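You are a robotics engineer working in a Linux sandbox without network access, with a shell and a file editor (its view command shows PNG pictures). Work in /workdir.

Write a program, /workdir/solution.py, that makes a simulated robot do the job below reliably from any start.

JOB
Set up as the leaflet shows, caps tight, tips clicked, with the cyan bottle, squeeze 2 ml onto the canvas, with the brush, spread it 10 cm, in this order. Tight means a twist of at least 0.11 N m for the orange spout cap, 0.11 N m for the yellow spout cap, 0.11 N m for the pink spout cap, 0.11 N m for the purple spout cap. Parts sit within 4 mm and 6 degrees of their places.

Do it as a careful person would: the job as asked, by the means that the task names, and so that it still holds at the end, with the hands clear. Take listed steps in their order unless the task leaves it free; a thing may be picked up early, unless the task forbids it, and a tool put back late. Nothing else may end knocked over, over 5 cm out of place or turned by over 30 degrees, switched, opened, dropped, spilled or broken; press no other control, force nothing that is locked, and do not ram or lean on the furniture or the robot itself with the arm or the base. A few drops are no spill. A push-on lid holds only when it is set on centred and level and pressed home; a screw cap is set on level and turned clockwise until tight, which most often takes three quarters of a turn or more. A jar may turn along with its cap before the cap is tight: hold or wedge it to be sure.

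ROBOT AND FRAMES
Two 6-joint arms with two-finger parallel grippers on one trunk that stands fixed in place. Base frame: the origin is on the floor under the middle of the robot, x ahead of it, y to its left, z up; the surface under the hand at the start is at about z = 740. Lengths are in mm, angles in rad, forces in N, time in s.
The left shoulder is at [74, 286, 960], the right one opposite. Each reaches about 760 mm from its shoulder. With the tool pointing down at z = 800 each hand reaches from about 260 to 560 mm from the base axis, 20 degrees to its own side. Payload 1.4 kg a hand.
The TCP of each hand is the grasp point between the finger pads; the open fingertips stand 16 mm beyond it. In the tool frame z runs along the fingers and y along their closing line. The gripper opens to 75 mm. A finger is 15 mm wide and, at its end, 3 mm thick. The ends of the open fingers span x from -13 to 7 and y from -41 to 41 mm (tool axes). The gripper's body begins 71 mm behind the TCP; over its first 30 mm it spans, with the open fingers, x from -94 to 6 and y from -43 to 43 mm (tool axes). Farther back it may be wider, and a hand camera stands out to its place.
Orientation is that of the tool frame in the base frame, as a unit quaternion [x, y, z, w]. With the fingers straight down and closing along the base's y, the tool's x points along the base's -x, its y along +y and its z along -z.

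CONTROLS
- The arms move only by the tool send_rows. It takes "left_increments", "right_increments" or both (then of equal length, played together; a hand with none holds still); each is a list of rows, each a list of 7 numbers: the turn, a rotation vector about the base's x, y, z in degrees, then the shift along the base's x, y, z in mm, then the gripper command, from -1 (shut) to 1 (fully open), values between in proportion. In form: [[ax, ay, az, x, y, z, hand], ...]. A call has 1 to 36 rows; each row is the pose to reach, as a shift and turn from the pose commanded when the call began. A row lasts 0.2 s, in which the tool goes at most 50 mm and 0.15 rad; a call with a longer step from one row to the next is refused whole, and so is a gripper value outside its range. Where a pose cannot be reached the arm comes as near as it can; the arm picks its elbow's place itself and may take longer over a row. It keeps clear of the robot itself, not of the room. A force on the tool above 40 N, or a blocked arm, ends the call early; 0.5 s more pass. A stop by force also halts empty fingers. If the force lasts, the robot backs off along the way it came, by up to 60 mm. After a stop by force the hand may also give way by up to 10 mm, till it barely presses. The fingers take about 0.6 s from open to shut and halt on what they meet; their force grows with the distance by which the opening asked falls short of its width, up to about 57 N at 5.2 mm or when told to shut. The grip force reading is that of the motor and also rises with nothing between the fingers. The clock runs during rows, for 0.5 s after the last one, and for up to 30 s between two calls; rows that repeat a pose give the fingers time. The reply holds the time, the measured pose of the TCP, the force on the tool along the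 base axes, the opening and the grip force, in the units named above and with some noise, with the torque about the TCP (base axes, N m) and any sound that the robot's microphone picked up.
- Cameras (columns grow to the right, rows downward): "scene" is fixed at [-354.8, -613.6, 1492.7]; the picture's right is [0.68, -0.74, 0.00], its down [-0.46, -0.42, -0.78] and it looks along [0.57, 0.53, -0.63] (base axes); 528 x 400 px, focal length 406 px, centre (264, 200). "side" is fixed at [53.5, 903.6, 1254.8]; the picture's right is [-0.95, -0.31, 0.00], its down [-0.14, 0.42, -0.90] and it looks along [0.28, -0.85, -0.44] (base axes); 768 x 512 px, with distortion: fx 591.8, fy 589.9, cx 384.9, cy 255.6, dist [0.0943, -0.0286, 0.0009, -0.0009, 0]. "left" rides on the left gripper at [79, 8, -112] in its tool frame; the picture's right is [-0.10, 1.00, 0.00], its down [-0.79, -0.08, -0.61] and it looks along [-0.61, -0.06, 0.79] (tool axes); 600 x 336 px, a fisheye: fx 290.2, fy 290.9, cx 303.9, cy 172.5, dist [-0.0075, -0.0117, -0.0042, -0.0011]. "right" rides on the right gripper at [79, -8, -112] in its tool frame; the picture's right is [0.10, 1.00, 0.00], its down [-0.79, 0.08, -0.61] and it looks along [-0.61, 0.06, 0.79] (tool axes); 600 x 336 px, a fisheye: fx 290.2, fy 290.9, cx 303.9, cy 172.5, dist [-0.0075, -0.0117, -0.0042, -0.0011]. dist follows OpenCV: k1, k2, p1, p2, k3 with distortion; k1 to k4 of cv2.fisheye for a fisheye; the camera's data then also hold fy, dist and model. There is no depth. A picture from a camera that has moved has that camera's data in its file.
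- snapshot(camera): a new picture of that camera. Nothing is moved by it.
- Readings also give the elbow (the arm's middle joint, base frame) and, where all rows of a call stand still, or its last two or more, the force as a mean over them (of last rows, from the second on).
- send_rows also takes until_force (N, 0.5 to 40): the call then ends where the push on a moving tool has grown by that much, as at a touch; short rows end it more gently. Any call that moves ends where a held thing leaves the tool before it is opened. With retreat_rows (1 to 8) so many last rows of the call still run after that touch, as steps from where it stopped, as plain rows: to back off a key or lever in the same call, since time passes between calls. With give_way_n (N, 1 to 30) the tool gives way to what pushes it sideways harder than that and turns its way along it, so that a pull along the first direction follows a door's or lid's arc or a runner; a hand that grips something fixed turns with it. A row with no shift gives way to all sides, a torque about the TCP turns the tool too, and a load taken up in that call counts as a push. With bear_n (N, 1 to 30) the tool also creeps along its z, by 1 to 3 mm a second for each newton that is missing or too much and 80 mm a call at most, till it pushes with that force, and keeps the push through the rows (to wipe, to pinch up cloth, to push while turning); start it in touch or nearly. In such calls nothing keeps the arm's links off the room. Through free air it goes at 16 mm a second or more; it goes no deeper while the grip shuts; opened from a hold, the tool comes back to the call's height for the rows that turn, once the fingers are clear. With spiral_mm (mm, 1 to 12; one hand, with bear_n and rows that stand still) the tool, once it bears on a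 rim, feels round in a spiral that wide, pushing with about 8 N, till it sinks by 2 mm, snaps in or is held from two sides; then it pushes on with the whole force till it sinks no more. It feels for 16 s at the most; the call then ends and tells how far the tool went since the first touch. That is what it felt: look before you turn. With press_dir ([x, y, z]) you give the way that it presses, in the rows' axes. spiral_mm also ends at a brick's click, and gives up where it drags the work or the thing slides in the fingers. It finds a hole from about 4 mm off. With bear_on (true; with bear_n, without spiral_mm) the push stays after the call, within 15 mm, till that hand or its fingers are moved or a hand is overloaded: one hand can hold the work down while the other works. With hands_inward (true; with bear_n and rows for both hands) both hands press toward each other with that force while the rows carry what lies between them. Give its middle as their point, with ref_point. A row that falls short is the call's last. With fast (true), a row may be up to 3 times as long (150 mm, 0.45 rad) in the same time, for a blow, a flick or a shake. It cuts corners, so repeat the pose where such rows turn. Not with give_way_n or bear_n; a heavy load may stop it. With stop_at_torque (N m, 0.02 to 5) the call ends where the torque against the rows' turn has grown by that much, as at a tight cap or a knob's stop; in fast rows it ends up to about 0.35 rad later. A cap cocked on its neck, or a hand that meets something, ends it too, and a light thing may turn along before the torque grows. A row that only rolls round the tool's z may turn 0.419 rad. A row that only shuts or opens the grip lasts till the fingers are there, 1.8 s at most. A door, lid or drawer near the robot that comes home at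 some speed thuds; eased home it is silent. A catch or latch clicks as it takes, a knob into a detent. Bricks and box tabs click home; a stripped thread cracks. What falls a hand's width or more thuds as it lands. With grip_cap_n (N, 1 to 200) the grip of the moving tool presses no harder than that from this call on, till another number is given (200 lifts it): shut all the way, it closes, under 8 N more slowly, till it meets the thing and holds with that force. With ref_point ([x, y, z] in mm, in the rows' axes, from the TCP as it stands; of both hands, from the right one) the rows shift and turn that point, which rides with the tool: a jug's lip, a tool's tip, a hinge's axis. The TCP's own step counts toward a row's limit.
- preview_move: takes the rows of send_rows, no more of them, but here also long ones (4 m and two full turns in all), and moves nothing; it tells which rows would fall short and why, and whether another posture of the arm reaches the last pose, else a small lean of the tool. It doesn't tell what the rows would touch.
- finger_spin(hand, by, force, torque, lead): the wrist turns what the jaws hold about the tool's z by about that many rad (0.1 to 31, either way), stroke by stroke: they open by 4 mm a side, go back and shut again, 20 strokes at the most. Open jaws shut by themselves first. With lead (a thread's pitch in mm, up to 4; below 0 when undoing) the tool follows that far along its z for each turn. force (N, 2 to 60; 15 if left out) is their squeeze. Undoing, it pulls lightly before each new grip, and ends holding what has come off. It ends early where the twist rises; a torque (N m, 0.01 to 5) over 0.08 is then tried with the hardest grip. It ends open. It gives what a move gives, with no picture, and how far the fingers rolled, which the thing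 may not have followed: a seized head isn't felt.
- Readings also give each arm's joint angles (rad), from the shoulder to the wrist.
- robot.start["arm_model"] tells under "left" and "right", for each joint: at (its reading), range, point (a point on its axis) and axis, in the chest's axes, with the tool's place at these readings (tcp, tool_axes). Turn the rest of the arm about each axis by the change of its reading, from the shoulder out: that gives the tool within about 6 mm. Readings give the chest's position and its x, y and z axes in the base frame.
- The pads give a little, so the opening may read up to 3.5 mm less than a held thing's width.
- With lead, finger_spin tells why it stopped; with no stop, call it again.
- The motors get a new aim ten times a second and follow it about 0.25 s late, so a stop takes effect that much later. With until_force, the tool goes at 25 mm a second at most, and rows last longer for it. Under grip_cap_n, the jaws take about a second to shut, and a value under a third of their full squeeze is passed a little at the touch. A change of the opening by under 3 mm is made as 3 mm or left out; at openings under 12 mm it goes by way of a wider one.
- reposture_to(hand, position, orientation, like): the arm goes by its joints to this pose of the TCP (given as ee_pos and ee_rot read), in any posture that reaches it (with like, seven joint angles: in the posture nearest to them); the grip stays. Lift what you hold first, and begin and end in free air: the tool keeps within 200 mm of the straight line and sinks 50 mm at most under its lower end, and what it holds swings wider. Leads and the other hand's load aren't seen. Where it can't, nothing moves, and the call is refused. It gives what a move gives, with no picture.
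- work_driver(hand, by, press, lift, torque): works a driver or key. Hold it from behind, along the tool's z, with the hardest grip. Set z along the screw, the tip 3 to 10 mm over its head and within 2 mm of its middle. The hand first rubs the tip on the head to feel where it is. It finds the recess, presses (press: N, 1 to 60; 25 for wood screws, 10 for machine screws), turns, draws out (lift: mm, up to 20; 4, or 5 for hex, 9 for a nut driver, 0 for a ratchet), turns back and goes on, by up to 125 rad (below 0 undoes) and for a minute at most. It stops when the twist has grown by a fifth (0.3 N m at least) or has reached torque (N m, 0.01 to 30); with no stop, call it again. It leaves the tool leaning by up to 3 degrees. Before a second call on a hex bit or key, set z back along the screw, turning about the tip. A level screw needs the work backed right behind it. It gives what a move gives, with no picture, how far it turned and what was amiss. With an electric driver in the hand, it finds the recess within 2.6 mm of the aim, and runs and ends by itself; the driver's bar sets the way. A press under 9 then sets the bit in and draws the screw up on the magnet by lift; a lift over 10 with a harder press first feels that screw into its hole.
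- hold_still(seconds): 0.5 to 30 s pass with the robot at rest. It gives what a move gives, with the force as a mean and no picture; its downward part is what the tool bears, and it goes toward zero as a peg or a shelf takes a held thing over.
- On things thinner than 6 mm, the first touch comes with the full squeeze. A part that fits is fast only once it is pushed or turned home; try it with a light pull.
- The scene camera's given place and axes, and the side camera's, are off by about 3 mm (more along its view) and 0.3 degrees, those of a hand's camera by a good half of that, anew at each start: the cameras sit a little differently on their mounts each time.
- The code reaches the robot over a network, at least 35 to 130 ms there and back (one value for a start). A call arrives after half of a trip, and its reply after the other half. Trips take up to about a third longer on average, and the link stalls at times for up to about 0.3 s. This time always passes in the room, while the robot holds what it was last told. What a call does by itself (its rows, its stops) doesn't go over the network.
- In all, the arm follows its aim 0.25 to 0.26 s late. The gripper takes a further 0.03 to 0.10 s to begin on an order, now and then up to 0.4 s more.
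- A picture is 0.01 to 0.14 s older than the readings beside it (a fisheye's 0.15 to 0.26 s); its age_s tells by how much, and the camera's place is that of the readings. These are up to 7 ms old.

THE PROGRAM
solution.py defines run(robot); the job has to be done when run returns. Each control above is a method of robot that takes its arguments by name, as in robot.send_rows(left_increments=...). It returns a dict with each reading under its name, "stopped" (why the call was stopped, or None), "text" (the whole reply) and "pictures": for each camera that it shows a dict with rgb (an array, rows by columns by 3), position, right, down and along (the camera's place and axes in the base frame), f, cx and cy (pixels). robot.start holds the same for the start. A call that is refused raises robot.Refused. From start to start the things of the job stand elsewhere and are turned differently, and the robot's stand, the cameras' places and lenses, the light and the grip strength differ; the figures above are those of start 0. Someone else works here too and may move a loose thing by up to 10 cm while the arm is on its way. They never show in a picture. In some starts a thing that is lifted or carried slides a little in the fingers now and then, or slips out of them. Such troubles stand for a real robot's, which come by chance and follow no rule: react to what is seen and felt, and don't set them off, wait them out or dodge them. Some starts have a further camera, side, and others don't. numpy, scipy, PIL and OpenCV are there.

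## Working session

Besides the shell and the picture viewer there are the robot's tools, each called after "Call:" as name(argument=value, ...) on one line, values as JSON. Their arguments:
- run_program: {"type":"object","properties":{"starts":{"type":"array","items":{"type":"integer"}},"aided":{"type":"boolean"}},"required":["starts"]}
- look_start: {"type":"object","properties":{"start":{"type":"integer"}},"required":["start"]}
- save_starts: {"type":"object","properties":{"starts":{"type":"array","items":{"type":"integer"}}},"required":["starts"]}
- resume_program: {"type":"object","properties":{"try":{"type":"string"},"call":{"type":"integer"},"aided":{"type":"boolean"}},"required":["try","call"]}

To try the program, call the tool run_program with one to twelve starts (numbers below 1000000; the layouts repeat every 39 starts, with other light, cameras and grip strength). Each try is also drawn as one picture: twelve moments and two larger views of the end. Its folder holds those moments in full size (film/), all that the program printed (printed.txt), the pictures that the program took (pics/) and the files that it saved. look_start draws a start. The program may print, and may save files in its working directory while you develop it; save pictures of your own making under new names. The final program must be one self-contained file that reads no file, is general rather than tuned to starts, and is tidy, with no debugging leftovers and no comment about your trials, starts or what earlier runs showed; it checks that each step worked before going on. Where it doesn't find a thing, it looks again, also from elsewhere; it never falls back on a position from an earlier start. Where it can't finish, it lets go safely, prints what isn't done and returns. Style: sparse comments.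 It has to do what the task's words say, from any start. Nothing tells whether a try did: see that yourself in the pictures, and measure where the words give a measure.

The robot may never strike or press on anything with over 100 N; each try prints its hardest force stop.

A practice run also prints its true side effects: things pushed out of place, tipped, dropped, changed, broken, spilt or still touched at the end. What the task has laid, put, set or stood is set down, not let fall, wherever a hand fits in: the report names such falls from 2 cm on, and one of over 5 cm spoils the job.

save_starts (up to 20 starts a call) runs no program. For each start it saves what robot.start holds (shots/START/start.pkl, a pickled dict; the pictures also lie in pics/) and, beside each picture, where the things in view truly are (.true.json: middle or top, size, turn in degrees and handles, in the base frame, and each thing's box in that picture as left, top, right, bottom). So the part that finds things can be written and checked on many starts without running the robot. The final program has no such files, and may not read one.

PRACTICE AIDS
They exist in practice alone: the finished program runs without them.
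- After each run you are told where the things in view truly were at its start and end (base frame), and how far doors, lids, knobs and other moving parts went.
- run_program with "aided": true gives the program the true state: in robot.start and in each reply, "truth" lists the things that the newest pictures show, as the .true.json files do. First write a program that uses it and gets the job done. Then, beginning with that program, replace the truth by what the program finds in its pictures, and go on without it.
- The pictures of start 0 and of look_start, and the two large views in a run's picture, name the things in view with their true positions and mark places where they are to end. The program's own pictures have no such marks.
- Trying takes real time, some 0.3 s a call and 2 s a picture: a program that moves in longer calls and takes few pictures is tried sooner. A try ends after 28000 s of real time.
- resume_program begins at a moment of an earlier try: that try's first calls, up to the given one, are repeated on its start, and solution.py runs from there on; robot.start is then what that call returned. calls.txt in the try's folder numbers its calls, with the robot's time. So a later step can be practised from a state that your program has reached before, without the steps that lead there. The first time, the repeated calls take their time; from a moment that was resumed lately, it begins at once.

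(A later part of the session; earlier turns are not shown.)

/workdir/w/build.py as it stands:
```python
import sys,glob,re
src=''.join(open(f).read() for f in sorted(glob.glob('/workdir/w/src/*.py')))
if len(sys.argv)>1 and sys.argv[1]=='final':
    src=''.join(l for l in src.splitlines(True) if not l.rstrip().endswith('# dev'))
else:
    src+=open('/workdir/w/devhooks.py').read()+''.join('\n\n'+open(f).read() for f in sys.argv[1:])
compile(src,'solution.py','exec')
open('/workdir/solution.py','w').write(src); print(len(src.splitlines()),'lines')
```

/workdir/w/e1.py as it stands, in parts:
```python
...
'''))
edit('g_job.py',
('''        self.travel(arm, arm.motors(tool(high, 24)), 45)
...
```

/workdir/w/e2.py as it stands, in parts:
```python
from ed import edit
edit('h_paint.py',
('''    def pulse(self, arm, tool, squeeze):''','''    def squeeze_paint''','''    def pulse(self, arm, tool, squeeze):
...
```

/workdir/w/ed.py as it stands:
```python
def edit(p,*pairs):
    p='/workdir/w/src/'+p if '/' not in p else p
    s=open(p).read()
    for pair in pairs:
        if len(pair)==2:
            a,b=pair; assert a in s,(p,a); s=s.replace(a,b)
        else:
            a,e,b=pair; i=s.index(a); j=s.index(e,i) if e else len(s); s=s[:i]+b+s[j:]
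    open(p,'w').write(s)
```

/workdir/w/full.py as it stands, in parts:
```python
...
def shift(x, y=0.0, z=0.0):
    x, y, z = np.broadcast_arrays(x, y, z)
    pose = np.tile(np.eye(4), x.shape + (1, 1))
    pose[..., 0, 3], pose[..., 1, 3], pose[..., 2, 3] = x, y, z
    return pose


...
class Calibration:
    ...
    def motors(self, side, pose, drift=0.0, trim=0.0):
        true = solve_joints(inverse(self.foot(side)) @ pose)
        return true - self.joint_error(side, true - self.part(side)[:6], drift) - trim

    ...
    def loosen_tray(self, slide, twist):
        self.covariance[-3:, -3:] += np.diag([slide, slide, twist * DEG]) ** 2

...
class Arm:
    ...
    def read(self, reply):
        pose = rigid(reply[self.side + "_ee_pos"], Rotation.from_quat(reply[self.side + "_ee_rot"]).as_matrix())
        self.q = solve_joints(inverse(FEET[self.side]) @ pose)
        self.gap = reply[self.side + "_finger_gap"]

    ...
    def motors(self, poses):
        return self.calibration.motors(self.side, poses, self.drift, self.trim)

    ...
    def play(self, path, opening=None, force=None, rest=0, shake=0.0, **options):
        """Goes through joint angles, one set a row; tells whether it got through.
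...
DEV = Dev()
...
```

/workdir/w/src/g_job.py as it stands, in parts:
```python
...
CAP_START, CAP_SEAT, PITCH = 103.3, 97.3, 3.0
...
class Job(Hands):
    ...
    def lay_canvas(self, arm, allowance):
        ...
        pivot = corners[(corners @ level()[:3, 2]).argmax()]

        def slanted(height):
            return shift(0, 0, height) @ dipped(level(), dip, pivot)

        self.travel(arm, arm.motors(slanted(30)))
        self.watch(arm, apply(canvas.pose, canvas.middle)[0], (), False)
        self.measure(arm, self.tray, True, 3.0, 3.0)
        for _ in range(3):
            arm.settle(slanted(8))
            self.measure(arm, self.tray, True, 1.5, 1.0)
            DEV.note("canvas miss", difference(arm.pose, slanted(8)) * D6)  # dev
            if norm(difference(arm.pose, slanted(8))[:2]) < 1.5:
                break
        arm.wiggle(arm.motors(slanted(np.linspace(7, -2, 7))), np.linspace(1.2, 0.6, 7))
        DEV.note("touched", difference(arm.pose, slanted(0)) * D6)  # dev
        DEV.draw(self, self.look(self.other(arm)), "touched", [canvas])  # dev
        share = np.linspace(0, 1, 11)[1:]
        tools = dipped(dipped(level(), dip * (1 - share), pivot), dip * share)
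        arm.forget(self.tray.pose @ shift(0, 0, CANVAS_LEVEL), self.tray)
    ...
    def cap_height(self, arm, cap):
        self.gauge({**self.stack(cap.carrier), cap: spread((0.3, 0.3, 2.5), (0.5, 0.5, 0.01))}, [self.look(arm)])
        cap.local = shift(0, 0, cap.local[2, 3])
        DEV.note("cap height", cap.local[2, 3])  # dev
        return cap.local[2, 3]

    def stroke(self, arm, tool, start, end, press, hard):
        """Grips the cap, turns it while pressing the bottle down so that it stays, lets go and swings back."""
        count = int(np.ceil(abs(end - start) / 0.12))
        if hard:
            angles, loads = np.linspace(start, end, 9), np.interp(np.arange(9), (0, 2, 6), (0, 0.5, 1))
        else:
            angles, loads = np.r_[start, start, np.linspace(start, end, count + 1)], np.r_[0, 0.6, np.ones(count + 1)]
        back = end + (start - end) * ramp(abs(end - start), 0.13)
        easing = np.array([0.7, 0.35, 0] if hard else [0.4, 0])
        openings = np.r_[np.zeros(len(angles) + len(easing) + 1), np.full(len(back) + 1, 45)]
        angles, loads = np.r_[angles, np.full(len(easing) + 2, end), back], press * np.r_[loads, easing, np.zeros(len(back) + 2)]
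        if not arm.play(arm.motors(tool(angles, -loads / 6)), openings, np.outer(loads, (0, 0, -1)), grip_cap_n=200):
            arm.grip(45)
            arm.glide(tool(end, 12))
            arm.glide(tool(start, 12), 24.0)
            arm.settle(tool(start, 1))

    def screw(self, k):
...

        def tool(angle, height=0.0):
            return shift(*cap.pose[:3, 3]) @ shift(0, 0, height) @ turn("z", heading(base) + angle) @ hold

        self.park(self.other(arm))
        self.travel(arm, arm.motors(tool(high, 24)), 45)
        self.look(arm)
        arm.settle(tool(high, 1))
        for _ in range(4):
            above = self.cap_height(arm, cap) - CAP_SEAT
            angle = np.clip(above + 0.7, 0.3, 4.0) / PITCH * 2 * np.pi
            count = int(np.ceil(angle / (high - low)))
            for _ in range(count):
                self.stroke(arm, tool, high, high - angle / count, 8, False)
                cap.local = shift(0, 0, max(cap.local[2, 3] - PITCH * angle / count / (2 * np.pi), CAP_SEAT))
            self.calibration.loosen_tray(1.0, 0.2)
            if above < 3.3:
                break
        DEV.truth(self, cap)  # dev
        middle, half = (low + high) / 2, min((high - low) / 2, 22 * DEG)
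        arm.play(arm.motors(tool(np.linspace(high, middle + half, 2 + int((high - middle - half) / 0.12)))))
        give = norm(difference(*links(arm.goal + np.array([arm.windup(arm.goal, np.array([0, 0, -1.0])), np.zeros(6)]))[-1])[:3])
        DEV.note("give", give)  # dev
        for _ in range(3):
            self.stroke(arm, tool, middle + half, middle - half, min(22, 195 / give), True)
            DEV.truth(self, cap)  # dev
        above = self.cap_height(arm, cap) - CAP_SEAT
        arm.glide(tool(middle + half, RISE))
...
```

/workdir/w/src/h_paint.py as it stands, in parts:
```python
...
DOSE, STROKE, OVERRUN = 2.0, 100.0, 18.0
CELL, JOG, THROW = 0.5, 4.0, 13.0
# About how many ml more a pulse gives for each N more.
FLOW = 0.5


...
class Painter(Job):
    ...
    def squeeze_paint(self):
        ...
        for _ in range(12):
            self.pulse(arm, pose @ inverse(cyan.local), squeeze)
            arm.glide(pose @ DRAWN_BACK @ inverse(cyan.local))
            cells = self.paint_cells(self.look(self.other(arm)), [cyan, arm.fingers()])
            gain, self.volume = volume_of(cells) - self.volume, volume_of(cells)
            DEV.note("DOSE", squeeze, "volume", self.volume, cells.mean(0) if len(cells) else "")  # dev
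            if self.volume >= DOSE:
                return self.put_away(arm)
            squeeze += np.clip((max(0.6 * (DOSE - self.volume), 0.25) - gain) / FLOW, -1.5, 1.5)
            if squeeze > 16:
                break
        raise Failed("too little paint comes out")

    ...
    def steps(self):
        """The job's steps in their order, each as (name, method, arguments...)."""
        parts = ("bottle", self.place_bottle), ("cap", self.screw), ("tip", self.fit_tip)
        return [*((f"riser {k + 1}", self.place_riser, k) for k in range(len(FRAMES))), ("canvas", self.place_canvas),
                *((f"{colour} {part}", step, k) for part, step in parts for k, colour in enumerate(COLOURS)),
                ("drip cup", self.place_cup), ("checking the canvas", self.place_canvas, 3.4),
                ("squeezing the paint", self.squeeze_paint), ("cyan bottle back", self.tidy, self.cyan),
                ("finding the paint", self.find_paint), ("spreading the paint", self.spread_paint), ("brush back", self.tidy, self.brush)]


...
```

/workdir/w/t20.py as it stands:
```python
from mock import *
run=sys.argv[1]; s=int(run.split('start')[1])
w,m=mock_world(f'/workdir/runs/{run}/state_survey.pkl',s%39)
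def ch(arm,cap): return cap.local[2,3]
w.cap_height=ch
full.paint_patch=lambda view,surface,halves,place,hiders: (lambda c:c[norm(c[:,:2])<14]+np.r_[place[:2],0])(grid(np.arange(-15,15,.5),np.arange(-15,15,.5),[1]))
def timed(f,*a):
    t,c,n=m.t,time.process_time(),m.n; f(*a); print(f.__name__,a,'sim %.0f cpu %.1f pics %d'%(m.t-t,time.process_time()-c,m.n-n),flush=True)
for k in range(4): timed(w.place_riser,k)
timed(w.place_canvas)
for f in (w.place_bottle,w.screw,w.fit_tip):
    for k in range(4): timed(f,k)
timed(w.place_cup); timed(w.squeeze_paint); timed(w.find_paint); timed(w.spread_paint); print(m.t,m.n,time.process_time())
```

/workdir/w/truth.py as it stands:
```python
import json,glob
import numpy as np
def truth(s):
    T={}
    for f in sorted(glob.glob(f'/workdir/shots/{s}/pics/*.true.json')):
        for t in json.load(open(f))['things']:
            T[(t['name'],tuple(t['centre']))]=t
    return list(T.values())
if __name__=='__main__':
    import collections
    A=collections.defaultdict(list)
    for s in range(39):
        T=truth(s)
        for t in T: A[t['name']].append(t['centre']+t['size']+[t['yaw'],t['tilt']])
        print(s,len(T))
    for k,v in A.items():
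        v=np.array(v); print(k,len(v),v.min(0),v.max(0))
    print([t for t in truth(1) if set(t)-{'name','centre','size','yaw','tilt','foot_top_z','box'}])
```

```bash
cd /workdir/w; cat > /tmp/e.py <<'EOF'
import sys; sys.path.insert(0,'/workdir/w')
from ed import edit
edit('g_job.py',
('''        if not arm.play(arm.motors(tool(angles, -loads / 6)), openings, np.outer(loads, (0, 0, -1)), grip_cap_n=200):
''','''        for _ in range(3):
            if arm.play(arm.motors(tool(angles, -loads / 6)), openings, np.outer(loads, (0, 0, -1)), grip_cap_n=200):
                return
'''),
('''        for _ in range(4):
            above = self.cap_height''','''        DEV.truth(self, cap)  # dev
        middle''','''        way = max(self.cap_height(arm, cap), CAP_START) - CAP_SEAT + 0.4
        for _ in range(3):
            angle = way / PITCH * 2 * np.pi
            count = int(np.ceil(angle / (high - low)))
            for _ in range(count):
                self.stroke(arm, tool, high, high - angle / count, 8, False)
                cap.local = shift(0, 0, max(cap.local[2, 3] - way / count, CAP_SEAT))
            self.calibration.loosen_tray(1.0, 0.2)
            way = self.cap_height(arm, cap) - CAP_SEAT + 0.7
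            if way < 1.3:
                break
        cap.local = shift(0, 0, CAP_SEAT)
'''),
)
edit('h_paint.py',
('''# About how many ml more a pulse gives for each N more.
FLOW = 0.5
''',''),
('''            squeeze += np.clip((max(0.6 * (DOSE - self.volume), 0.25) - gain) / FLOW, -1.5, 1.5)
''','''            squeeze += 1.0 * (gain < 0.1)
'''),
)
EOF
python /tmp/e.py; sed -n '/def screw/,/def set_cap/p' src/g_job.py; cd ../runs; cat 03[45]*/log.txt | grep -o "heard[^']*" | sed -E 's/[0-9.]+/N/g' | sort | uniq -c; for d in 03[45]*; do echo -n "$d:$(grep -c 'heard.*snap' $d/log.txt)/$(grep -c 'slipped on' $d/log.txt) "; done; echo; cat 03[45]*/log.txt | grep " give " | awk '{print $5}' | sort -n | awk '{a[NR]=$1} END{print a[1],a[int(NR/2)],a[NR-2],a[NR-1],a[NR]}'; cat 03[45]*/log.txt | grep " sweep " | awk '{print $8-$7}' | sort -n | head -5 | tr '\n' ' '
```

```text
    def screw(self, k):
        cap = self.caps[k]
        if cap.carrier is not self.bottles[k] or cap.lost:
            self.set_cap(k)
        arm, hold, low, high = self.sweep(cap)
        base = cap.carrier.pose

        def tool(angle, height=0.0):
            return shift(*cap.pose[:3, 3]) @ shift(0, 0, height) @ turn("z", heading(base) + angle) @ hold

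        self.park(self.other(arm))
        self.travel(arm, arm.motors(tool(high, 24)), 45)
        self.look(arm)
        arm.settle(tool(high, 1))
        way = max(self.cap_height(arm, cap), CAP_START) - CAP_SEAT + 0.4
        for _ in range(3):
            angle = way / PITCH * 2 * np.pi
            count = int(np.ceil(angle / (high - low)))
            for _ in range(count):
                self.stroke(arm, tool, high, high - angle / count, 8, False)
                cap.local = shift(0, 0, max(cap.local[2, 3] - way / count, CAP_SEAT))
            self.calibration.loosen_tray(1.0, 0.2)
            way = self.cap_height(arm, cap) - CAP_SEAT + 0.7
            if way < 1.3:
                break
        cap.local = shift(0, 0, CAP_SEAT)
        DEV.truth(self, cap)  # dev
        middle, half = (low + high) / 2, min((high - low) / 2, 22 * DEG)
        arm.play(arm.motors(tool(np.linspace(high, middle + half, 2 + int((high - middle - half) / 0.12)))))
        give = norm(difference(*links(arm.goal + np.array([arm.windup(arm.goal, np.array([0, 0, -1.0])), np.zeros(6)]))[-1])[:3])
        DEV.note("give", give)  # dev
        for _ in range(3):
            self.stroke(arm, tool, middle + half, middle - half, min(22, 195 / give), True)
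            DEV.truth(self, cap)  # dev
        above = self.cap_height(arm, cap) - CAP_SEAT
        arm.glide(tool(middle + half, RISE))
        if above > 1.3:
            raise Failed(f"the {cap.name} does not go down its thread")
        cap.local = shift(0, 0, CAP_SEAT)

    def set_cap(self, k):
     64 heard: snap
034_start43:4/4 034_start46:4/5 034_start47:4/6 034_start48:4/4 034_start50:4/4 034_start51:4/4 035_start39:4/4 035_start40:4/4 035_start41:4/6 035_start42:4/5 035_start44:4/4 035_start45:4/4 035_start49:4/4 035_start50:4/4 035_start52:4/4 035_start53:4/5 
3.68 8.13 10.59 10.63 11.01
30 40 40 50 50 
```

```bash
cd /workdir/runs; python - <<'EOF'
import re,numpy as np
T={'034_start43':(0,2),'034_start46':(-1,-1),'034_start47':(1,1),'034_start48':(-1,0),'034_start50':(-2,-1),'034_start51':(1,1),'035_start50':(-1,0),'035_start39':(3,0),'035_start40':(1,0),'035_start41':(2,0),'035_start42':(0,-1),'035_start44':(1,0),'035_start45':(2,1),'035_start49':(3,-1),'035_start52':(-2,-1),'035_start53':(-1,1)}
for d,t in T.items():
    E=[np.array(x.split(),float)[:2].round(1).tolist() for x in re.findall(r'PLACED canvas \[(.*?)\]',open(d+'/log.txt').read())]
    print(d,t,E)
EOF
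python - <<'EOF'
import sys; sys.path.insert(0,'/workdir/w')
from truth import truth
print([t for t in truth(0) if t['name']=='canvas'])
EOF
```

```text
034_start43 (0, 2) [[0.4, 1.7], [-1.3, 1.2], [-0.6, 2.9], [-0.0, 3.7], [-0.2, 2.3]]
034_start46 (-1, -1) [[-0.8, -0.9], [-1.2, -1.9], [-1.5, -0.1], [-1.7, -0.2]]
034_start47 (1, 1) [[-0.4, 0.8], [0.1, 2.0], [0.1, 1.2], [0.5, 2.4]]
034_start48 (-1, 0) [[-1.9, -1.3], [-1.2, -0.6], [-0.7, -1.2], [-1.4, -2.4]]
034_start50 (-2, -1) [[-2.3, -1.1], [-2.3, -1.0], [-2.7, -0.2], [-3.0, -1.4]]
034_start51 (1, 1) [[0.6, -0.9], [-0.4, 1.2], [-0.6, 0.7], [-0.1, 2.8]]
035_start50 (-1, 0) [[-3.1, -1.7], [1.8, 2.4], [2.0, 3.0], [-1.8, 0.5], [-1.7, 1.4], [-1.7, 1.1]]
035_start39 (3, 0) [[-4.8, 1.5], [2.7, 0.4], [2.4, -0.9], [1.9, -0.6], [2.1, -0.8]]
035_start40 (1, 0) [[-0.2, -1.5], [-0.4, 0.6], [-0.3, 0.7], [0.1, 1.2]]
035_start41 (2, 0) [[0.5, -0.5], [0.5, -0.3], [0.4, -0.1], [1.0, -0.1]]
035_start42 (0, -1) [[-1.0, -0.9], [-1.5, -0.4], [-1.5, 0.5], [-1.6, 0.0]]
035_start44 (1, 0) [[0.2, 0.3], [0.1, 0.6], [0.1, 0.7], [-0.0, 0.8]]
035_start45 (2, 1) [[-3.3, -0.5], [1.7, 1.4], [1.6, 2.0], [1.4, 2.3], [1.4, 2.2]]
035_start49 (3, -1) [[0.7, -0.8], [0.3, -0.5], [0.3, -0.4], [0.6, 0.7]]
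035_start52 (-2, -1) [[-2.4, -0.8], [-2.0, 1.1], [-3.0, -0.1], [-2.5, -1.0]]
035_start53 (-1, 1) [[-2.4, 0.1], [-2.2, 0.3], [-2.2, 0.7], [-1.6, 1.2]]
[{'name': 'canvas', 'centre': [460.0, 335.0, 799.0], 'size': [254.0, 127.0, 18.0], 'yaw': -90.0, 'tilt': 0, 'foot_top_z': [790.0, 808.0], 'box': [117, 284, 309, 419]}]
```

```bash
cd /workdir/w; sed -i 's/self.place_canvas, 3.4)/self.place_canvas, 3.2)/' src/h_paint.py; python build.py y5.py; timeout 500 python t20.py 034_start48 2>&1 | grep -E "screw|Error|Failed" | cut -c1-160
```

```text
2549 lines
screw (0,) sim 175 cpu 3.3 pics 11
screw (1,) sim 136 cpu 1.7 pics 8
screw (2,) sim 137 cpu 1.8 pics 8
screw (3,) sim 143 cpu 1.8 pics 8
    raise Failed("the paint is not spread far enough")
full.Failed: the paint is not spread far enough
```

Call:
run_program(starts=[54,55,56,57,58,59,60,61,62,63,64,65])

```text
start 54: the program ran to its end; ended at 1489 s after 613 calls; force stops 0; side effects: spilled 6 ml or g; something was spilt; picture: runs/036_start54/film.png
truly, at the start (base frame, mm): stool riser middle [209.0, 389.0, 770.0], turned -6.0 degrees; stool riser middle [238.0, 208.0, 770.0], turned -7.0 degrees; stool riser middle [334.0, 445.0, 770.0], turned -161.0 degrees; stool riser middle [272.0, 308.0, 770.0], turned -130.0 degrees; canvas middle [460.0, 385.0, 799.0], turned -90.0 degrees; short orange bottle middle [397.0, -456.0, 795.0], turned 112.0 degrees; short yellow bottle middle [412.0, -296.0, 795.0], turned -33.0 degrees; short pink bottle middle [543.0, -348.0, 795.0], turned -117.0 degrees; short purple bottle middle [508.0, -432.0, 795.0], turned 78.0 degrees; small drip cup middle [306.0, -206.0, 770.0], turned -5.0 degrees; orange spout cap middle [583.0, -265.0, 760.0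], turned -41.0 degrees; orange spout tip middle [256.0, -90.0, 749.0], turned 94.0 degrees; yellow spout cap middle [331.0, -318.0, 760.0], turned 87.0 degrees; yellow spout tip middle [496.0, -188.0, 749.0], turned -22.0 degrees; pink spout cap middle [240.0, -192.0, 760.0], turned 118.0 degrees; pink spout tip middle [236.0, -319.0, 749.0], turned 4.0 degrees
truly, at the end (base frame, mm): stool riser middle [336.0, 156.0, 784.0], turned 0.0 degrees; stool riser middle [420.0, 155.0, 784.0], turned 0.0 degrees; stool riser middle [420.0, -56.0, 784.0], turned 179.0 degrees; stool riser middle [337.0, -56.0, 784.0], turned -90.0 degrees; canvas middle [377.0, 47.0, 823.0], turned -88.0 degrees; short orange bottle middle [507.0, 186.0, 809.0], turned 38.0 degrees; short yellow bottle middle [508.0, 118.0, 809.0], turned -174.0 degrees; short pink bottle middle [507.0, 50.0, 809.0], turned 119.0 degrees; short purple bottle middle [508.0, -19.0, 809.0], turned -56.0 degrees; small drip cup middle [507.0, -87.0, 784.0], turned -5.0 degrees; orange spout cap middle [507.0, 186.0, 871.0], turned 179.0 degrees; orange spout tip middle [507.0, 186.0, 891.0], turned 144.0 degrees; yellow spout cap middle [508.0, 118.0, 871.0], turned -81.0 degrees; yellow spout tip middle [508.0, 118.0, 891.0], turned -3.0 degrees; pink spout cap middle [507.0, 50.0, 871.0], turned -6.0 degrees; pink spout tip middle [507.0, 50.0, 891.0], turned 65.0 degrees
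volume 9.80 reach 129

start 55: the program ran to its end; ended at 1484 s after 643 calls; force stops 0; side effects: none; picture: runs/036_start55/film.png
truly, at the start (base frame, mm): stool riser middle [290.0, 304.0, 770.0], turned -69.0 degrees; stool riser middle [282.0, 228.0, 770.0], turned 123.0 degrees; stool riser middle [307.0, 425.0, 770.0], turned -116.0 degrees; stool riser middle [326.0, 560.0, 770.0], turned -13.0 degrees; canvas middle [510.0, 435.0, 799.0], turned -90.0 degrees; short orange bottle middle [410.0, -331.0, 795.0], turned 28.0 degrees; short yellow bottle middle [618.0, -369.0, 795.0], turned 142.0 degrees; short pink bottle middle [282.0, -329.0, 795.0], turned -41.0 degrees; short purple bottle middle [368.0, -251.0, 795.0], turned 177.0 degrees; small drip cup middle [435.0, -205.0, 770.0], turned 7.0 degrees; orange spout cap middle [280.0, -97.0, 760.0], turned -176.0 degrees; orange spout tip middle [485.0, -141.0, 749.0], turned 165.0 degrees; yellow spout cap middle [300.0, -242.0, 760.0], turned -137.0 degrees; yellow spout tip middle [455.0, -138.0, 749.0], turned -86.0 degrees; pink spout cap middle [397.0, -138.0, 760.0], turned -47.0 degrees; pink spout tip middle [289.0, -139.0, 749.0], turned -135.0 degrees
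truly, at the end (base frame, mm): stool riser middle [387.0, 205.0, 784.0], turned -90.0 degrees; stool riser middle [387.0, -6.0, 784.0], turned 180.0 degrees; stool riser middle [471.0, 205.0, 784.0], turned 179.0 degrees; stool riser middle [469.0, -4.0, 784.0], turned -90.0 degrees; canvas middle [429.0, 102.0, 823.0], turned -90.0 degrees; short orange bottle middle [558.0, 236.0, 809.0], turned 78.0 degrees; short yellow bottle middle [558.0, 168.0, 809.0], turned 5.0 degrees; short pink bottle middle [558.0, 100.0, 809.0], turned -163.0 degrees; short purple bottle middle [558.0, 31.0, 809.0], turned 9.0 degrees; small drip cup middle [557.0, -36.0, 784.0], turned 37.0 degrees; orange spout cap middle [558.0, 236.0, 877.0], turned -116.0 degrees; orange spout tip middle [558.0, 236.0, 897.0], turned -174.0 degrees; yellow spout cap middle [558.0, 168.0, 871.0], turned 101.0 degrees; yellow spout tip middle [558.0, 168.0, 891.0], turned -66.0 degrees; pink spout cap middle [558.0, 100.0, 871.0], turned 168.0 degrees; pink spout tip middle [558.0, 100.0, 891.0], turned -85.0 degrees
GAVE UP orange cap a place is out of reach
volume 2.11 reach 112

start 56: the program ran to its end; ended at 2250 s after 965 calls; force stops 1, the hardest at 40 N; side effects: none; picture: runs/036_start56/film.png
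truly, at the start (base frame, mm): stool riser middle [430.0, 224.0, 770.0], turned -100.0 degrees; stool riser middle [487.0, 371.0, 770.0], turned 101.0 degrees; stool riser middle [437.0, 513.0, 770.0], turned -63.0 degrees; stool riser middle [401.0, 288.0, 770.0], turned -89.0 degrees; canvas middle [610.0, 335.0, 799.0], turned -90.0 degrees; short orange bottle middle [552.0, -476.0, 795.0], turned 1.0 degrees; short yellow bottle middle [465.0, -321.0, 795.0], turned -107.0 degrees; short pink bottle middle [351.0, -341.0, 795.0], turned 146.0 degrees; short purple bottle middle [394.0, -155.0, 795.0], turned -89.0 degrees; small drip cup middle [555.0, -397.0, 770.0], turned -21.0 degrees; orange spout cap middle [725.0, -389.0, 760.0], turned 49.0 degrees; orange spout tip middle [647.0, -207.0, 749.0], turned 53.0 degrees; yellow spout cap middle [523.0, -226.0, 760.0], turned 99.0 degrees; yellow spout tip middle [663.0, -340.0, 749.0], turned -175.0 degrees; pink spout cap middle [691.0, -295.0, 760.0], turned -114.0 degrees; pink spout tip middle [702.0, -240.0, 749.0], turned 54.0 degrees
truly, at the end (base frame, mm): stool riser middle [572.0, -106.0, 784.0], turned -179.0 degrees; stool riser middle [488.0, -106.0, 784.0], turned 90.0 degrees; stool riser middle [572.0, 105.0, 784.0], turned -90.0 degrees; stool riser middle [488.0, 105.0, 784.0], turned -90.0 degrees; canvas middle [530.0, 0.0, 823.0], turned -90.0 degrees; short orange bottle middle [659.0, 137.0, 809.0], turned -104.0 degrees; short yellow bottle middle [658.0, 68.0, 809.0], turned 150.0 degrees; short pink bottle middle [659.0, 1.0, 809.0], turned -37.0 degrees; short purple bottle middle [568.0, -214.0, 762.0], turned 94.0 degrees; small drip cup middle [659.0, -135.0, 784.0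], turned 38.0 degrees; orange spout cap middle [659.0, 137.0, 871.0], turned -45.0 degrees; orange spout tip middle [750.0, -277.0, 746.0], turned -90.0 degrees; yellow spout cap middle [658.0, 68.0, 871.0], turned -4.0 degrees; yellow spout tip middle [658.0, 68.0, 891.0], turned -104.0 degrees; pink spout cap middle [659.0, 1.0, 871.0], turned 102.0 degrees; pink spout tip middle [659.0, 1.0, 891.0], turned 84.0 degrees
GAVE UP orange tip the orange tip cannot be reached
GAVE UP purple tip the purple tip was not found
volume 2.37 reach 114

start 57: the program ran to its end; ended at 1504 s after 639 calls; force stops 0; side effects: none; picture: runs/036_start57/film.png
truly, at the start (base frame, mm): stool riser middle [338.0, 253.0, 770.0], turned 61.0 degrees; stool riser middle [253.0, 421.0, 770.0], turned 133.0 degrees; stool riser middle [243.0, 292.0, 770.0], turned -57.0 degrees; stool riser middle [321.0, 330.0, 770.0], turned 10.0 degrees; canvas middle [460.0, 335.0, 799.0], turned -90.0 degrees; short orange bottle middle [511.0, -495.0, 795.0], turned 8.0 degrees; short yellow bottle middle [245.0, -194.0, 795.0], turned -111.0 degrees; short pink bottle middle [229.0, -478.0, 795.0], turned 146.0 degrees; short purple bottle middle [465.0, -231.0, 795.0], turned -153.0 degrees; small drip cup middle [317.0, -356.0, 770.0], turned -158.0 degrees; orange spout cap middle [572.0, -405.0, 760.0], turned 54.0 degrees; orange spout tip middle [534.0, -273.0, 749.0], turned 2.0 degrees; yellow spout cap middle [236.0, -281.0, 760.0], turned 164.0 degrees; yellow spout tip middle [575.0, -90.0, 749.0], turned 105.0 degrees; pink spout cap middle [395.0, -238.0, 760.0], turned 86.0 degrees; pink spout tip middle [475.0, -409.0, 749.0], turned 113.0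 degrees
truly, at the end (base frame, mm): stool riser middle [419.0, -104.0, 784.0], turned 90.0 degrees; stool riser middle [336.0, -105.0, 784.0], turned 90.0 degrees; stool riser middle [336.0, 105.0, 784.0], turned -90.0 degrees; stool riser middle [421.0, 105.0, 784.0], turned 0.0 degrees; canvas middle [378.0, 0.0, 823.0], turned -89.0 degrees; short orange bottle middle [507.0, 136.0, 809.0], turned -106.0 degrees; short yellow bottle middle [509.0, 69.0, 809.0], turned 126.0 degrees; short pink bottle middle [508.0, 1.0, 809.0], turned 43.0 degrees; short purple bottle middle [508.0, -68.0, 809.0], turned 48.0 degrees; small drip cup middle [507.0, -135.0, 784.0], turned -48.0 degrees; orange spout cap middle [507.0, 136.0, 871.0], turned -73.0 degrees; orange spout tip middle [507.0, 136.0, 891.0], turned 32.0 degrees; yellow spout cap middle [509.0, 69.0, 871.0], turned 37.0 degrees; yellow spout tip middle [509.0, 69.0, 891.0], turned 65.0 degrees; pink spout cap middle [508.0, 1.0, 871.0], turned -71.0 degrees; pink spout tip middle [508.0, 1.0, 891.0], turned 144.0 degrees
volume 3.13 reach 111

start 58: the program ran to its end; ended at 748 s after 318 calls; force stops 0; side effects: none; picture: runs/036_start58/film.png
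truly, at the start (base frame, mm): stool riser middle [409.0, 401.0, 770.0], turned -40.0 degrees; stool riser middle [450.0, 252.0, 770.0], turned -12.0 degrees; stool riser middle [312.0, 325.0, 770.0], turned 169.0 degrees; stool riser middle [377.0, 243.0, 770.0], turned 15.0 degrees; canvas middle [560.0, 335.0, 799.0], turned -90.0 degrees; short orange bottle middle [372.0, -235.0, 795.0], turned -87.0 degrees; short yellow bottle middle [481.0, -302.0, 795.0], turned 123.0 degrees; short pink bottle middle [462.0, -550.0, 795.0], turned 92.0 degrees; short purple bottle middle [390.0, -416.0, 795.0], turned 82.0 degrees; small drip cup middle [402.0, -338.0, 770.0], turned -74.0 degrees; orange spout cap middle [600.0, -278.0, 760.0], turned -91.0 degrees; orange spout tip middle [322.0, -281.0, 749.0], turned -111.0 degrees; yellow spout cap middle [494.0, -452.0, 760.0], turned -114.0 degrees; yellow spout tip middle [637.0, -210.0, 749.0], turned 9.0 degrees; pink spout cap middle [650.0, -404.0, 760.0], turned 26.0 degrees; pink spout tip middle [550.0, -247.0, 749.0], turned -86.0 degrees
truly, at the end (base frame, mm): stool riser middle [437.0, 106.0, 784.0], turned -90.0 degrees; stool riser middle [521.0, 106.0, 784.0], turned 0.0 degrees; stool riser middle [521.0, -105.0, 784.0], turned 90.0 degrees; stool riser middle [437.0, -105.0, 784.0], turned 0.0 degrees; canvas middle [477.0, 1.0, 823.0], turned -89.0 degrees; short orange bottle middle [530.0, -255.0, 762.0], turned 67.0 degrees; short yellow bottle middle [608.0, 68.0, 809.0], turned 154.0 degrees; short pink bottle middle [607.0, 0.0, 809.0], turned 153.0 degrees; short purple bottle middle [608.0, -68.0, 809.0], turned 122.0 degrees; small drip cup middle [402.0, -338.0, 770.0], turned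 -74.0 degrees; orange spout cap middle [600.0, -278.0, 760.0], turned -91.0 degrees; orange spout tip middle [322.0, -281.0, 749.0], turned -111.0 degrees; yellow spout cap middle [494.0, -452.0, 760.0], turned -114.0 degrees; yellow spout tip middle [637.0, -210.0, 749.0], turned 9.0 degrees; pink spout cap middle [650.0, -404.0, 760.0], turned 26.0 degrees; pink spout tip middle [529.0, -293.0, 749.0], turned -86.0 degrees
GAVE UP orange bottle the orange bottle cannot be reached
CRASH orange cap
CRASH yellow cap
CRASH pink cap
CRASH purple cap
CRASH orange tip
CRASH yellow tip
CRASH pink tip
CRASH purple tip
CRASH drip cup
CRASH checking the canvas
CRASH squeezing the paint
CRASH cyan bottle back
CRASH finding the paint
CRASH spreading the paint
CRASH brush back
volume 0.00 reach 0

start 59: the program ran to its end; ended at 1564 s after 630 calls; force stops 0; side effects: none; picture: runs/036_start59/film.png
truly, at the start (base frame, mm): stool riser middle [326.0, 560.0, 770.0], turned 7.0 degrees; stool riser middle [416.0, 411.0, 770.0], turned 28.0 degrees; stool riser middle [418.0, 537.0, 770.0], turned 122.0 degrees; stool riser middle [329.0, 227.0, 770.0], turned 9.0 degrees; canvas middle [560.0, 435.0, 799.0], turned -90.0 degrees; short orange bottle middle [375.0, -388.0, 795.0], turned -41.0 degrees; short yellow bottle middle [454.0, -344.0, 795.0], turned -88.0 degrees; short pink bottle middle [411.0, -143.0, 795.0], turned 14.0 degrees; short purple bottle middle [659.0, -298.0, 795.0], turned -15.0 degrees; small drip cup middle [667.0, -402.0, 770.0], turned -149.0 degrees; orange spout cap middle [614.0, -173.0, 760.0], turned 8.0 degrees; orange spout tip middle [479.0, -255.0, 749.0], turned 26.0 degrees; yellow spout cap middle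 [334.0, -160.0, 760.0], turned -136.0 degrees; yellow spout tip middle [586.0, -128.0, 749.0], turned 147.0 degrees; pink spout cap middle [543.0, -313.0, 760.0], turned -60.0 degrees; pink spout tip middle [335.0, -272.0, 749.0], turned -44.0 degrees
truly, at the end (base frame, mm): stool riser middle [436.0, 204.0, 784.0], turned 1.0 degrees; stool riser middle [521.0, 206.0, 784.0], turned 0.0 degrees; stool riser middle [521.0, -4.0, 784.0], turned 90.0 degrees; stool riser middle [437.0, -4.0, 784.0], turned 0.0 degrees; canvas middle [477.0, 100.0, 823.0], turned -90.0 degrees; short orange bottle middle [608.0, 237.0, 809.0], turned -127.0 degrees; short yellow bottle middle [608.0, 168.0, 809.0], turned 125.0 degrees; short pink bottle middle [607.0, 100.0, 809.0], turned -139.0 degrees; short purple bottle middle [608.0, 32.0, 809.0], turned -170.0 degrees; small drip cup middle [607.0, -36.0, 784.0], turned -79.0 degrees; orange spout cap middle [608.0, 237.0, 871.0], turned -121.0 degrees; orange spout tip middle [608.0, 237.0, 891.0], turned 75.0 degrees; yellow spout cap middle [608.0, 168.0, 871.0], turned 106.0 degrees; yellow spout tip middle [608.0, 168.0, 891.0], turned 156.0 degrees; pink spout cap middle [607.0, 100.0, 871.0], turned -165.0 degrees; pink spout tip middle [607.0, 100.0, 891.0], turned -4.0 degrees
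volume 3.28 reach 116

start 60: the program ran to its end; ended at 1659 s after 698 calls; force stops 0; side effects: spilled 6 ml or g; something was spilt; picture: runs/036_start60/film.png
truly, at the start (base frame, mm): stool riser middle [335.0, 444.0, 770.0], turned 109.0 degrees; stool riser middle [284.0, 303.0, 770.0], turned 49.0 degrees; stool riser middle [289.0, 590.0, 770.0], turned 1.0 degrees; stool riser middle [330.0, 520.0, 770.0], turned -155.0 degrees; canvas middle [510.0, 435.0, 799.0], turned -90.0 degrees; short orange bottle middle [334.0, -437.0, 795.0], turned 127.0 degrees; short yellow bottle middle [322.0, -195.0, 795.0], turned -92.0 degrees; short pink bottle middle [316.0, -358.0, 795.0], turned 7.0 degrees; short purple bottle middle [415.0, -382.0, 795.0], turned -19.0 degrees; small drip cup middle [431.0, -165.0, 770.0], turned -179.0 degrees; orange spout cap middle [577.0, -259.0, 760.0], turned 46.0 degrees; orange spout tip middle [270.0, -228.0, 749.0], turned 122.0 degrees; yellow spout cap middle [322.0, -271.0, 760.0], turned 52.0 degrees; yellow spout tip middle [598.0, -135.0, 749.0], turned -107.0 degrees; pink spout cap middle [384.0, -297.0, 760.0], turned -104.0 degrees; pink spout tip middle [371.0, -108.0, 749.0], turned 14.0 degrees
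truly, at the end (base frame, mm): stool riser middle [470.0, 205.0, 784.0], turned 90.0 degrees; stool riser middle [386.0, 205.0, 784.0], turned 90.0 degrees; stool riser middle [387.0, -5.0, 784.0], turned -90.0 degrees; stool riser middle [470.0, -4.0, 784.0], turned 180.0 degrees; canvas middle [429.0, 101.0, 823.0], turned -90.0 degrees; short orange bottle middle [558.0, 236.0, 809.0], turned 78.0 degrees; short yellow bottle middle [559.0, 168.0, 809.0], turned 132.0 degrees; short pink bottle middle [557.0, 100.0, 809.0], turned -79.0 degrees; short purple bottle middle [558.0, 33.0, 809.0], turned -153.0 degrees; small drip cup middle [559.0, -35.0, 784.0], turned -159.0 degrees; orange spout cap middle [558.0, 236.0, 871.0], turned -53.0 degrees; orange spout tip middle [558.0, 236.0, 891.0], turned -179.0 degrees; yellow spout cap middle [559.0, 168.0, 871.0], turned -77.0 degrees; yellow spout tip middle [559.0, 168.0, 891.0], turned -46.0 degrees; pink spout cap middle [557.0, 100.0, 871.0], turned 88.0 degrees; pink spout tip middle [557.0, 100.0, 891.0], turned 34.0 degrees
volume 9.35 reach 132

start 61: the program ran to its end; ended at 1541 s after 659 calls; force stops 0; side effects: none; picture: runs/036_start61/film.png
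truly, at the start (base frame, mm): stool riser middle [279.0, 304.0, 770.0], turned -178.0 degrees; stool riser middle [263.0, 471.0, 770.0], turned -74.0 degrees; stool riser middle [239.0, 229.0, 770.0], turned -153.0 degrees; stool riser middle [348.0, 394.0, 770.0], turned -144.0 degrees; canvas middle [460.0, 385.0, 799.0], turned -90.0 degrees; short orange bottle middle [227.0, -448.0, 795.0], turned 11.0 degrees; short yellow bottle middle [247.0, -234.0, 795.0], turned -153.0 degrees; short pink bottle middle [321.0, -198.0, 795.0], turned -170.0 degrees; short purple bottle middle [337.0, -356.0, 795.0], turned -99.0 degrees; small drip cup middle [453.0, -391.0, 770.0], turned 66.0 degrees; orange spout cap middle [581.0, -202.0, 760.0], turned 23.0 degrees; orange spout tip middle [187.0, -12.0, 749.0], turned -165.0 degrees; yellow spout cap middle [463.0, -279.0, 760.0], turned 146.0 degrees; yellow spout tip middle [375.0, -225.0, 749.0], turned -65.0 degrees; pink spout cap middle [337.0, -438.0, 760.0], turned 87.0 degrees; pink spout tip middle [489.0, -198.0, 749.0], turned 161.0 degrees
truly, at the end (base frame, mm): stool riser middle [421.0, 155.0, 784.0], turned -180.0 degrees; stool riser middle [336.0, -55.0, 784.0], turned -90.0 degrees; stool riser middle [335.0, 156.0, 784.0], turned 180.0 degrees; stool riser middle [421.0, -54.0, 784.0], turned 180.0 degrees; canvas middle [380.0, 52.0, 823.0], turned -89.0 degrees; short orange bottle middle [507.0, 186.0, 809.0], turned -30.0 degrees; short yellow bottle middle [508.0, 119.0, 809.0], turned 103.0 degrees; short pink bottle middle [508.0, 50.0, 809.0], turned 50.0 degrees; short purple bottle middle [507.0, -18.0, 809.0], turned 122.0 degrees; small drip cup middle [508.0, -85.0, 784.0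], turned 136.0 degrees; orange spout cap middle [507.0, 186.0, 871.0], turned -113.0 degrees; orange spout tip middle [507.0, 186.0, 891.0], turned -55.0 degrees; yellow spout cap middle [508.0, 119.0, 871.0], turned 9.0 degrees; yellow spout tip middle [508.0, 119.0, 891.0], turned -33.0 degrees; pink spout cap middle [508.0, 50.0, 871.0], turned -18.0 degrees; pink spout tip middle [508.0, 50.0, 891.0], turned -169.0 degrees
volume 3.17 reach 119

start 62: the program ran to its end; ended at 1628 s after 644 calls; force stops 0; side effects: none; picture: runs/036_start62/film.png
truly, at the start (base frame, mm): stool riser middle [464.0, 343.0, 770.0], turned -22.0 degrees; stool riser middle [477.0, 252.0, 770.0], turned -83.0 degrees; stool riser middle [404.0, 461.0, 770.0], turned 144.0 degrees; stool riser middle [387.0, 202.0, 770.0], turned 133.0 degrees; canvas middle [610.0, 285.0, 799.0], turned -90.0 degrees; short orange bottle middle [602.0, -468.0, 795.0], turned 165.0 degrees; short yellow bottle middle [474.0, -558.0, 795.0], turned 72.0 degrees; short pink bottle middle [388.0, -406.0, 795.0], turned 160.0 degrees; short purple bottle middle [504.0, -343.0, 795.0], turned -87.0 degrees; small drip cup middle [498.0, -438.0, 770.0], turned 129.0 degrees; orange spout cap middle [598.0, -322.0, 760.0], turned 45.0 degrees; orange spout tip middle [561.0, -263.0, 749.0], turned -158.0 degrees; yellow spout cap middle [352.0, -248.0, 760.0], turned 27.0 degrees; yellow spout tip middle [540.0, -531.0, 749.0], turned 177.0 degrees; pink spout cap middle [510.0, -280.0, 760.0], turned -75.0 degrees; pink spout tip middle [491.0, -496.0, 749.0], turned 83.0 degrees
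truly, at the end (base frame, mm): stool riser middle [487.0, -154.0, 784.0], turned 0.0 degrees; stool riser middle [571.0, 56.0, 784.0], turned -90.0 degrees; stool riser middle [486.0, 55.0, 784.0], turned 90.0 degrees; stool riser middle [571.0, -154.0, 784.0], turned 90.0 degrees; canvas middle [530.0, -49.0, 823.0], turned -90.0 degrees; short orange bottle middle [658.0, 87.0, 809.0], turned 32.0 degrees; short yellow bottle middle [657.0, 18.0, 809.0], turned -5.0 degrees; short pink bottle middle [659.0, -50.0, 809.0], turned 38.0 degrees; short purple bottle middle [659.0, -117.0, 809.0], turned 117.0 degrees; small drip cup middle [658.0, -185.0, 784.0], turned 179.0 degrees; orange spout cap middle [658.0, 87.0, 871.0], turned -118.0 degrees; orange spout tip middle [658.0, 87.0, 891.0], turned -116.0 degrees; yellow spout cap middle [657.0, 18.0, 871.0], turned -50.0 degrees; yellow spout tip middle [657.0, 18.0, 891.0], turned -142.0 degrees; pink spout cap middle [659.0, -50.0, 871.0], turned 119.0 degrees; pink spout tip middle [659.0, -50.0, 891.0], turned 113.0 degrees
volume 2.29 reach 111

start 63: the program ran to its end; ended at 1664 s after 639 calls; force stops 0; side effects: none; picture: runs/036_start63/film.png
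truly, at the start (base frame, mm): stool riser middle [484.0, 465.0, 770.0], turned 67.0 degrees; stool riser middle [454.0, 392.0, 770.0], turned -78.0 degrees; stool riser middle [452.0, 291.0, 770.0], turned 158.0 degrees; stool riser middle [398.0, 199.0, 770.0], turned 3.0 degrees; canvas middle [610.0, 385.0, 799.0], turned -90.0 degrees; short orange bottle middle [357.0, -382.0, 795.0], turned 46.0 degrees; short yellow bottle middle [474.0, -193.0, 795.0], turned 9.0 degrees; short pink bottle middle [386.0, -482.0, 795.0], turned 152.0 degrees; short purple bottle middle [533.0, -348.0, 795.0], turned 84.0 degrees; small drip cup middle [686.0, -299.0, 770.0], turned 94.0 degrees; orange spout cap middle [397.0, -179.0, 760.0], turned -84.0 degrees; orange spout tip middle [396.0, -291.0, 749.0], turned -62.0 degrees; yellow spout cap middle [514.0, -455.0, 760.0], turned -119.0 degrees; yellow spout tip middle [542.0, -203.0, 749.0], turned 4.0 degrees; pink spout cap middle [596.0, -162.0, 760.0], turned -96.0 degrees; pink spout tip middle [655.0, -508.0, 749.0], turned -64.0 degrees
truly, at the end (base frame, mm): stool riser middle [487.0, 154.0, 784.0], turned 90.0 degrees; stool riser middle [571.0, 154.0, 784.0], turned -90.0 degrees; stool riser middle [487.0, -55.0, 784.0], turned -180.0 degrees; stool riser middle [571.0, -56.0, 784.0], turned -90.0 degrees; canvas middle [530.0, 49.0, 823.0], turned -90.0 degrees; short orange bottle middle [658.0, 186.0, 809.0], turned -90.0 degrees; short yellow bottle middle [658.0, 119.0, 809.0], turned -131.0 degrees; short pink bottle middle [658.0, 51.0, 809.0], turned 52.0 degrees; short purple bottle middle [659.0, -18.0, 809.0], turned -68.0 degrees; small drip cup middle [658.0, -85.0, 784.0], turned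 64.0 degrees; orange spout cap middle [658.0, 186.0, 871.0], turned 157.0 degrees; orange spout tip middle [658.0, 186.0, 891.0], turned -12.0 degrees; yellow spout cap middle [658.0, 119.0, 871.0], turned 154.0 degrees; yellow spout tip middle [658.0, 119.0, 891.0], turned 14.0 degrees; pink spout cap middle [658.0, 51.0, 871.0], turned 152.0 degrees; pink spout tip middle [658.0, 51.0, 891.0], turned 26.0 degrees
volume 2.67 reach 113

start 64: the program ran to its end; ended at 1311 s after 507 calls; force stops 0; side effects: none; picture: runs/036_start64/film.png
truly, at the start (base frame, mm): stool riser middle [485.0, 303.0, 770.0], turned -10.0 degrees; stool riser middle [456.0, 448.0, 770.0], turned 85.0 degrees; stool riser middle [476.0, 369.0, 770.0], turned -92.0 degrees; stool riser middle [402.0, 334.0, 770.0], turned -169.0 degrees; canvas middle [610.0, 335.0, 799.0], turned -90.0 degrees; short orange bottle middle [664.0, -519.0, 795.0], turned -150.0 degrees; short yellow bottle middle [513.0, -251.0, 795.0], turned -171.0 degrees; short pink bottle middle [458.0, -373.0, 795.0], turned 114.0 degrees; short purple bottle middle [405.0, -221.0, 795.0], turned 19.0 degrees; small drip cup middle [537.0, -369.0, 770.0], turned 126.0 degrees; orange spout cap middle [463.0, -447.0, 760.0], turned 20.0 degrees; orange spout tip middle [369.0, -131.0, 749.0], turned 69.0 degrees; yellow spout cap middle [675.0, -231.0, 760.0], turned 42.0 degrees; yellow spout tip middle [405.0, -149.0, 749.0], turned -13.0 degrees; pink spout cap middle [786.0, -439.0, 760.0], turned -127.0 degrees; pink spout tip middle [655.0, -434.0, 749.0], turned 175.0 degrees
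truly, at the end (base frame, mm): stool riser middle [487.0, -104.0, 784.0], turned 0.0 degrees; stool riser middle [571.0, -104.0, 784.0], turned 90.0 degrees; stool riser middle [486.0, 105.0, 784.0], turned -90.0 degrees; stool riser middle [571.0, 106.0, 784.0], turned -180.0 degrees; canvas middle [541.0, 5.0, 823.0], turned -87.0 degrees; short orange bottle middle [657.0, 137.0, 809.0], turned 108.0 degrees; short yellow bottle middle [658.0, 68.0, 809.0], turned 21.0 degrees; short pink bottle middle [658.0, 0.0, 809.0], turned 152.0 degrees; short purple bottle middle [659.0, -68.0, 809.0], turned -165.0 degrees; small drip cup middle [537.0, -369.0, 770.0], turned 126.0 degrees; orange spout cap middle [657.0, 137.0, 871.0], turned -74.0 degrees; orange spout tip middle [657.0, 137.0, 891.0], turned 110.0 degrees; yellow spout cap middle [658.0, 68.0, 871.0], turned -14.0 degrees; yellow spout tip middle [658.0, 68.0, 891.0], turned 16.0 degrees; pink spout cap middle [786.0, -439.0, 760.0], turned -127.0 degrees; pink spout tip middle [655.0, -434.0, 749.0], turned 175.0 degrees
GAVE UP pink cap the pink cap cannot be reached
CRASH pink tip
CRASH purple tip
CRASH drip cup
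CRASH checking the canvas
CRASH squeezing the paint
CRASH cyan bottle back
CRASH finding the paint
CRASH spreading the paint
CRASH brush back
volume 0.00 reach 0

start 65: the program ran to its end; ended at 1705 s after 685 calls; force stops 0; side effects: none; picture: runs/036_start65/film.png
truly, at the start (base frame, mm): stool riser middle [281.0, 390.0, 770.0], turned -44.0 degrees; stool riser middle [382.0, 372.0, 770.0], turned -28.0 degrees; stool riser middle [271.0, 569.0, 770.0], turned 105.0 degrees; stool riser middle [401.0, 502.0, 770.0], turned 77.0 degrees; canvas middle [510.0, 435.0, 799.0], turned -90.0 degrees; short orange bottle middle [295.0, -253.0, 795.0], turned 82.0 degrees; short yellow bottle middle [380.0, -416.0, 795.0], turned -75.0 degrees; short pink bottle middle [272.0, -394.0, 795.0], turned 87.0 degrees; short purple bottle middle [371.0, -176.0, 795.0], turned 119.0 degrees; small drip cup middle [618.0, -241.0, 770.0], turned 47.0 degrees; orange spout cap middle [467.0, -331.0, 760.0], turned 86.0 degrees; orange spout tip middle [285.0, -328.0, 749.0], turned -94.0 degrees; yellow spout cap middle [641.0, -80.0, 760.0], turned -62.0 degrees; yellow spout tip middle [589.0, -332.0, 749.0], turned 92.0 degrees; pink spout cap middle [301.0, -134.0, 760.0], turned -32.0 degrees; pink spout tip middle [519.0, -223.0, 749.0], turned -6.0 degrees
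truly, at the end (base frame, mm): stool riser middle [471.0, 205.0, 784.0], turned -90.0 degrees; stool riser middle [471.0, -4.0, 784.0], turned 0.0 degrees; stool riser middle [387.0, -5.0, 784.0], turned 90.0 degrees; stool riser middle [386.0, 206.0, 784.0], turned 90.0 degrees; canvas middle [426.0, 99.0, 823.0], turned -88.0 degrees; short orange bottle middle [559.0, 236.0, 809.0], turned -41.0 degrees; short yellow bottle middle [559.0, 168.0, 809.0], turned -128.0 degrees; short pink bottle middle [557.0, 100.0, 809.0], turned 15.0 degrees; short purple bottle middle [557.0, 32.0, 809.0], turned -36.0 degrees; small drip cup middle [557.0, -35.0, 784.0], turned 97.0 degrees; orange spout cap middle [559.0, 236.0, 871.0], turned 59.0 degrees; orange spout tip middle [559.0, 236.0, 891.0], turned -33.0 degrees; yellow spout cap middle [559.0, 168.0, 871.0], turned 147.0 degrees; yellow spout tip middle [559.0, 168.0, 891.0], turned 173.0 degrees; pink spout cap middle [557.0, 100.0, 871.0], turned -158.0 degrees; pink spout tip middle [557.0, 100.0, 891.0], turned 74.0 degrees
volume 2.53 reach 118
```

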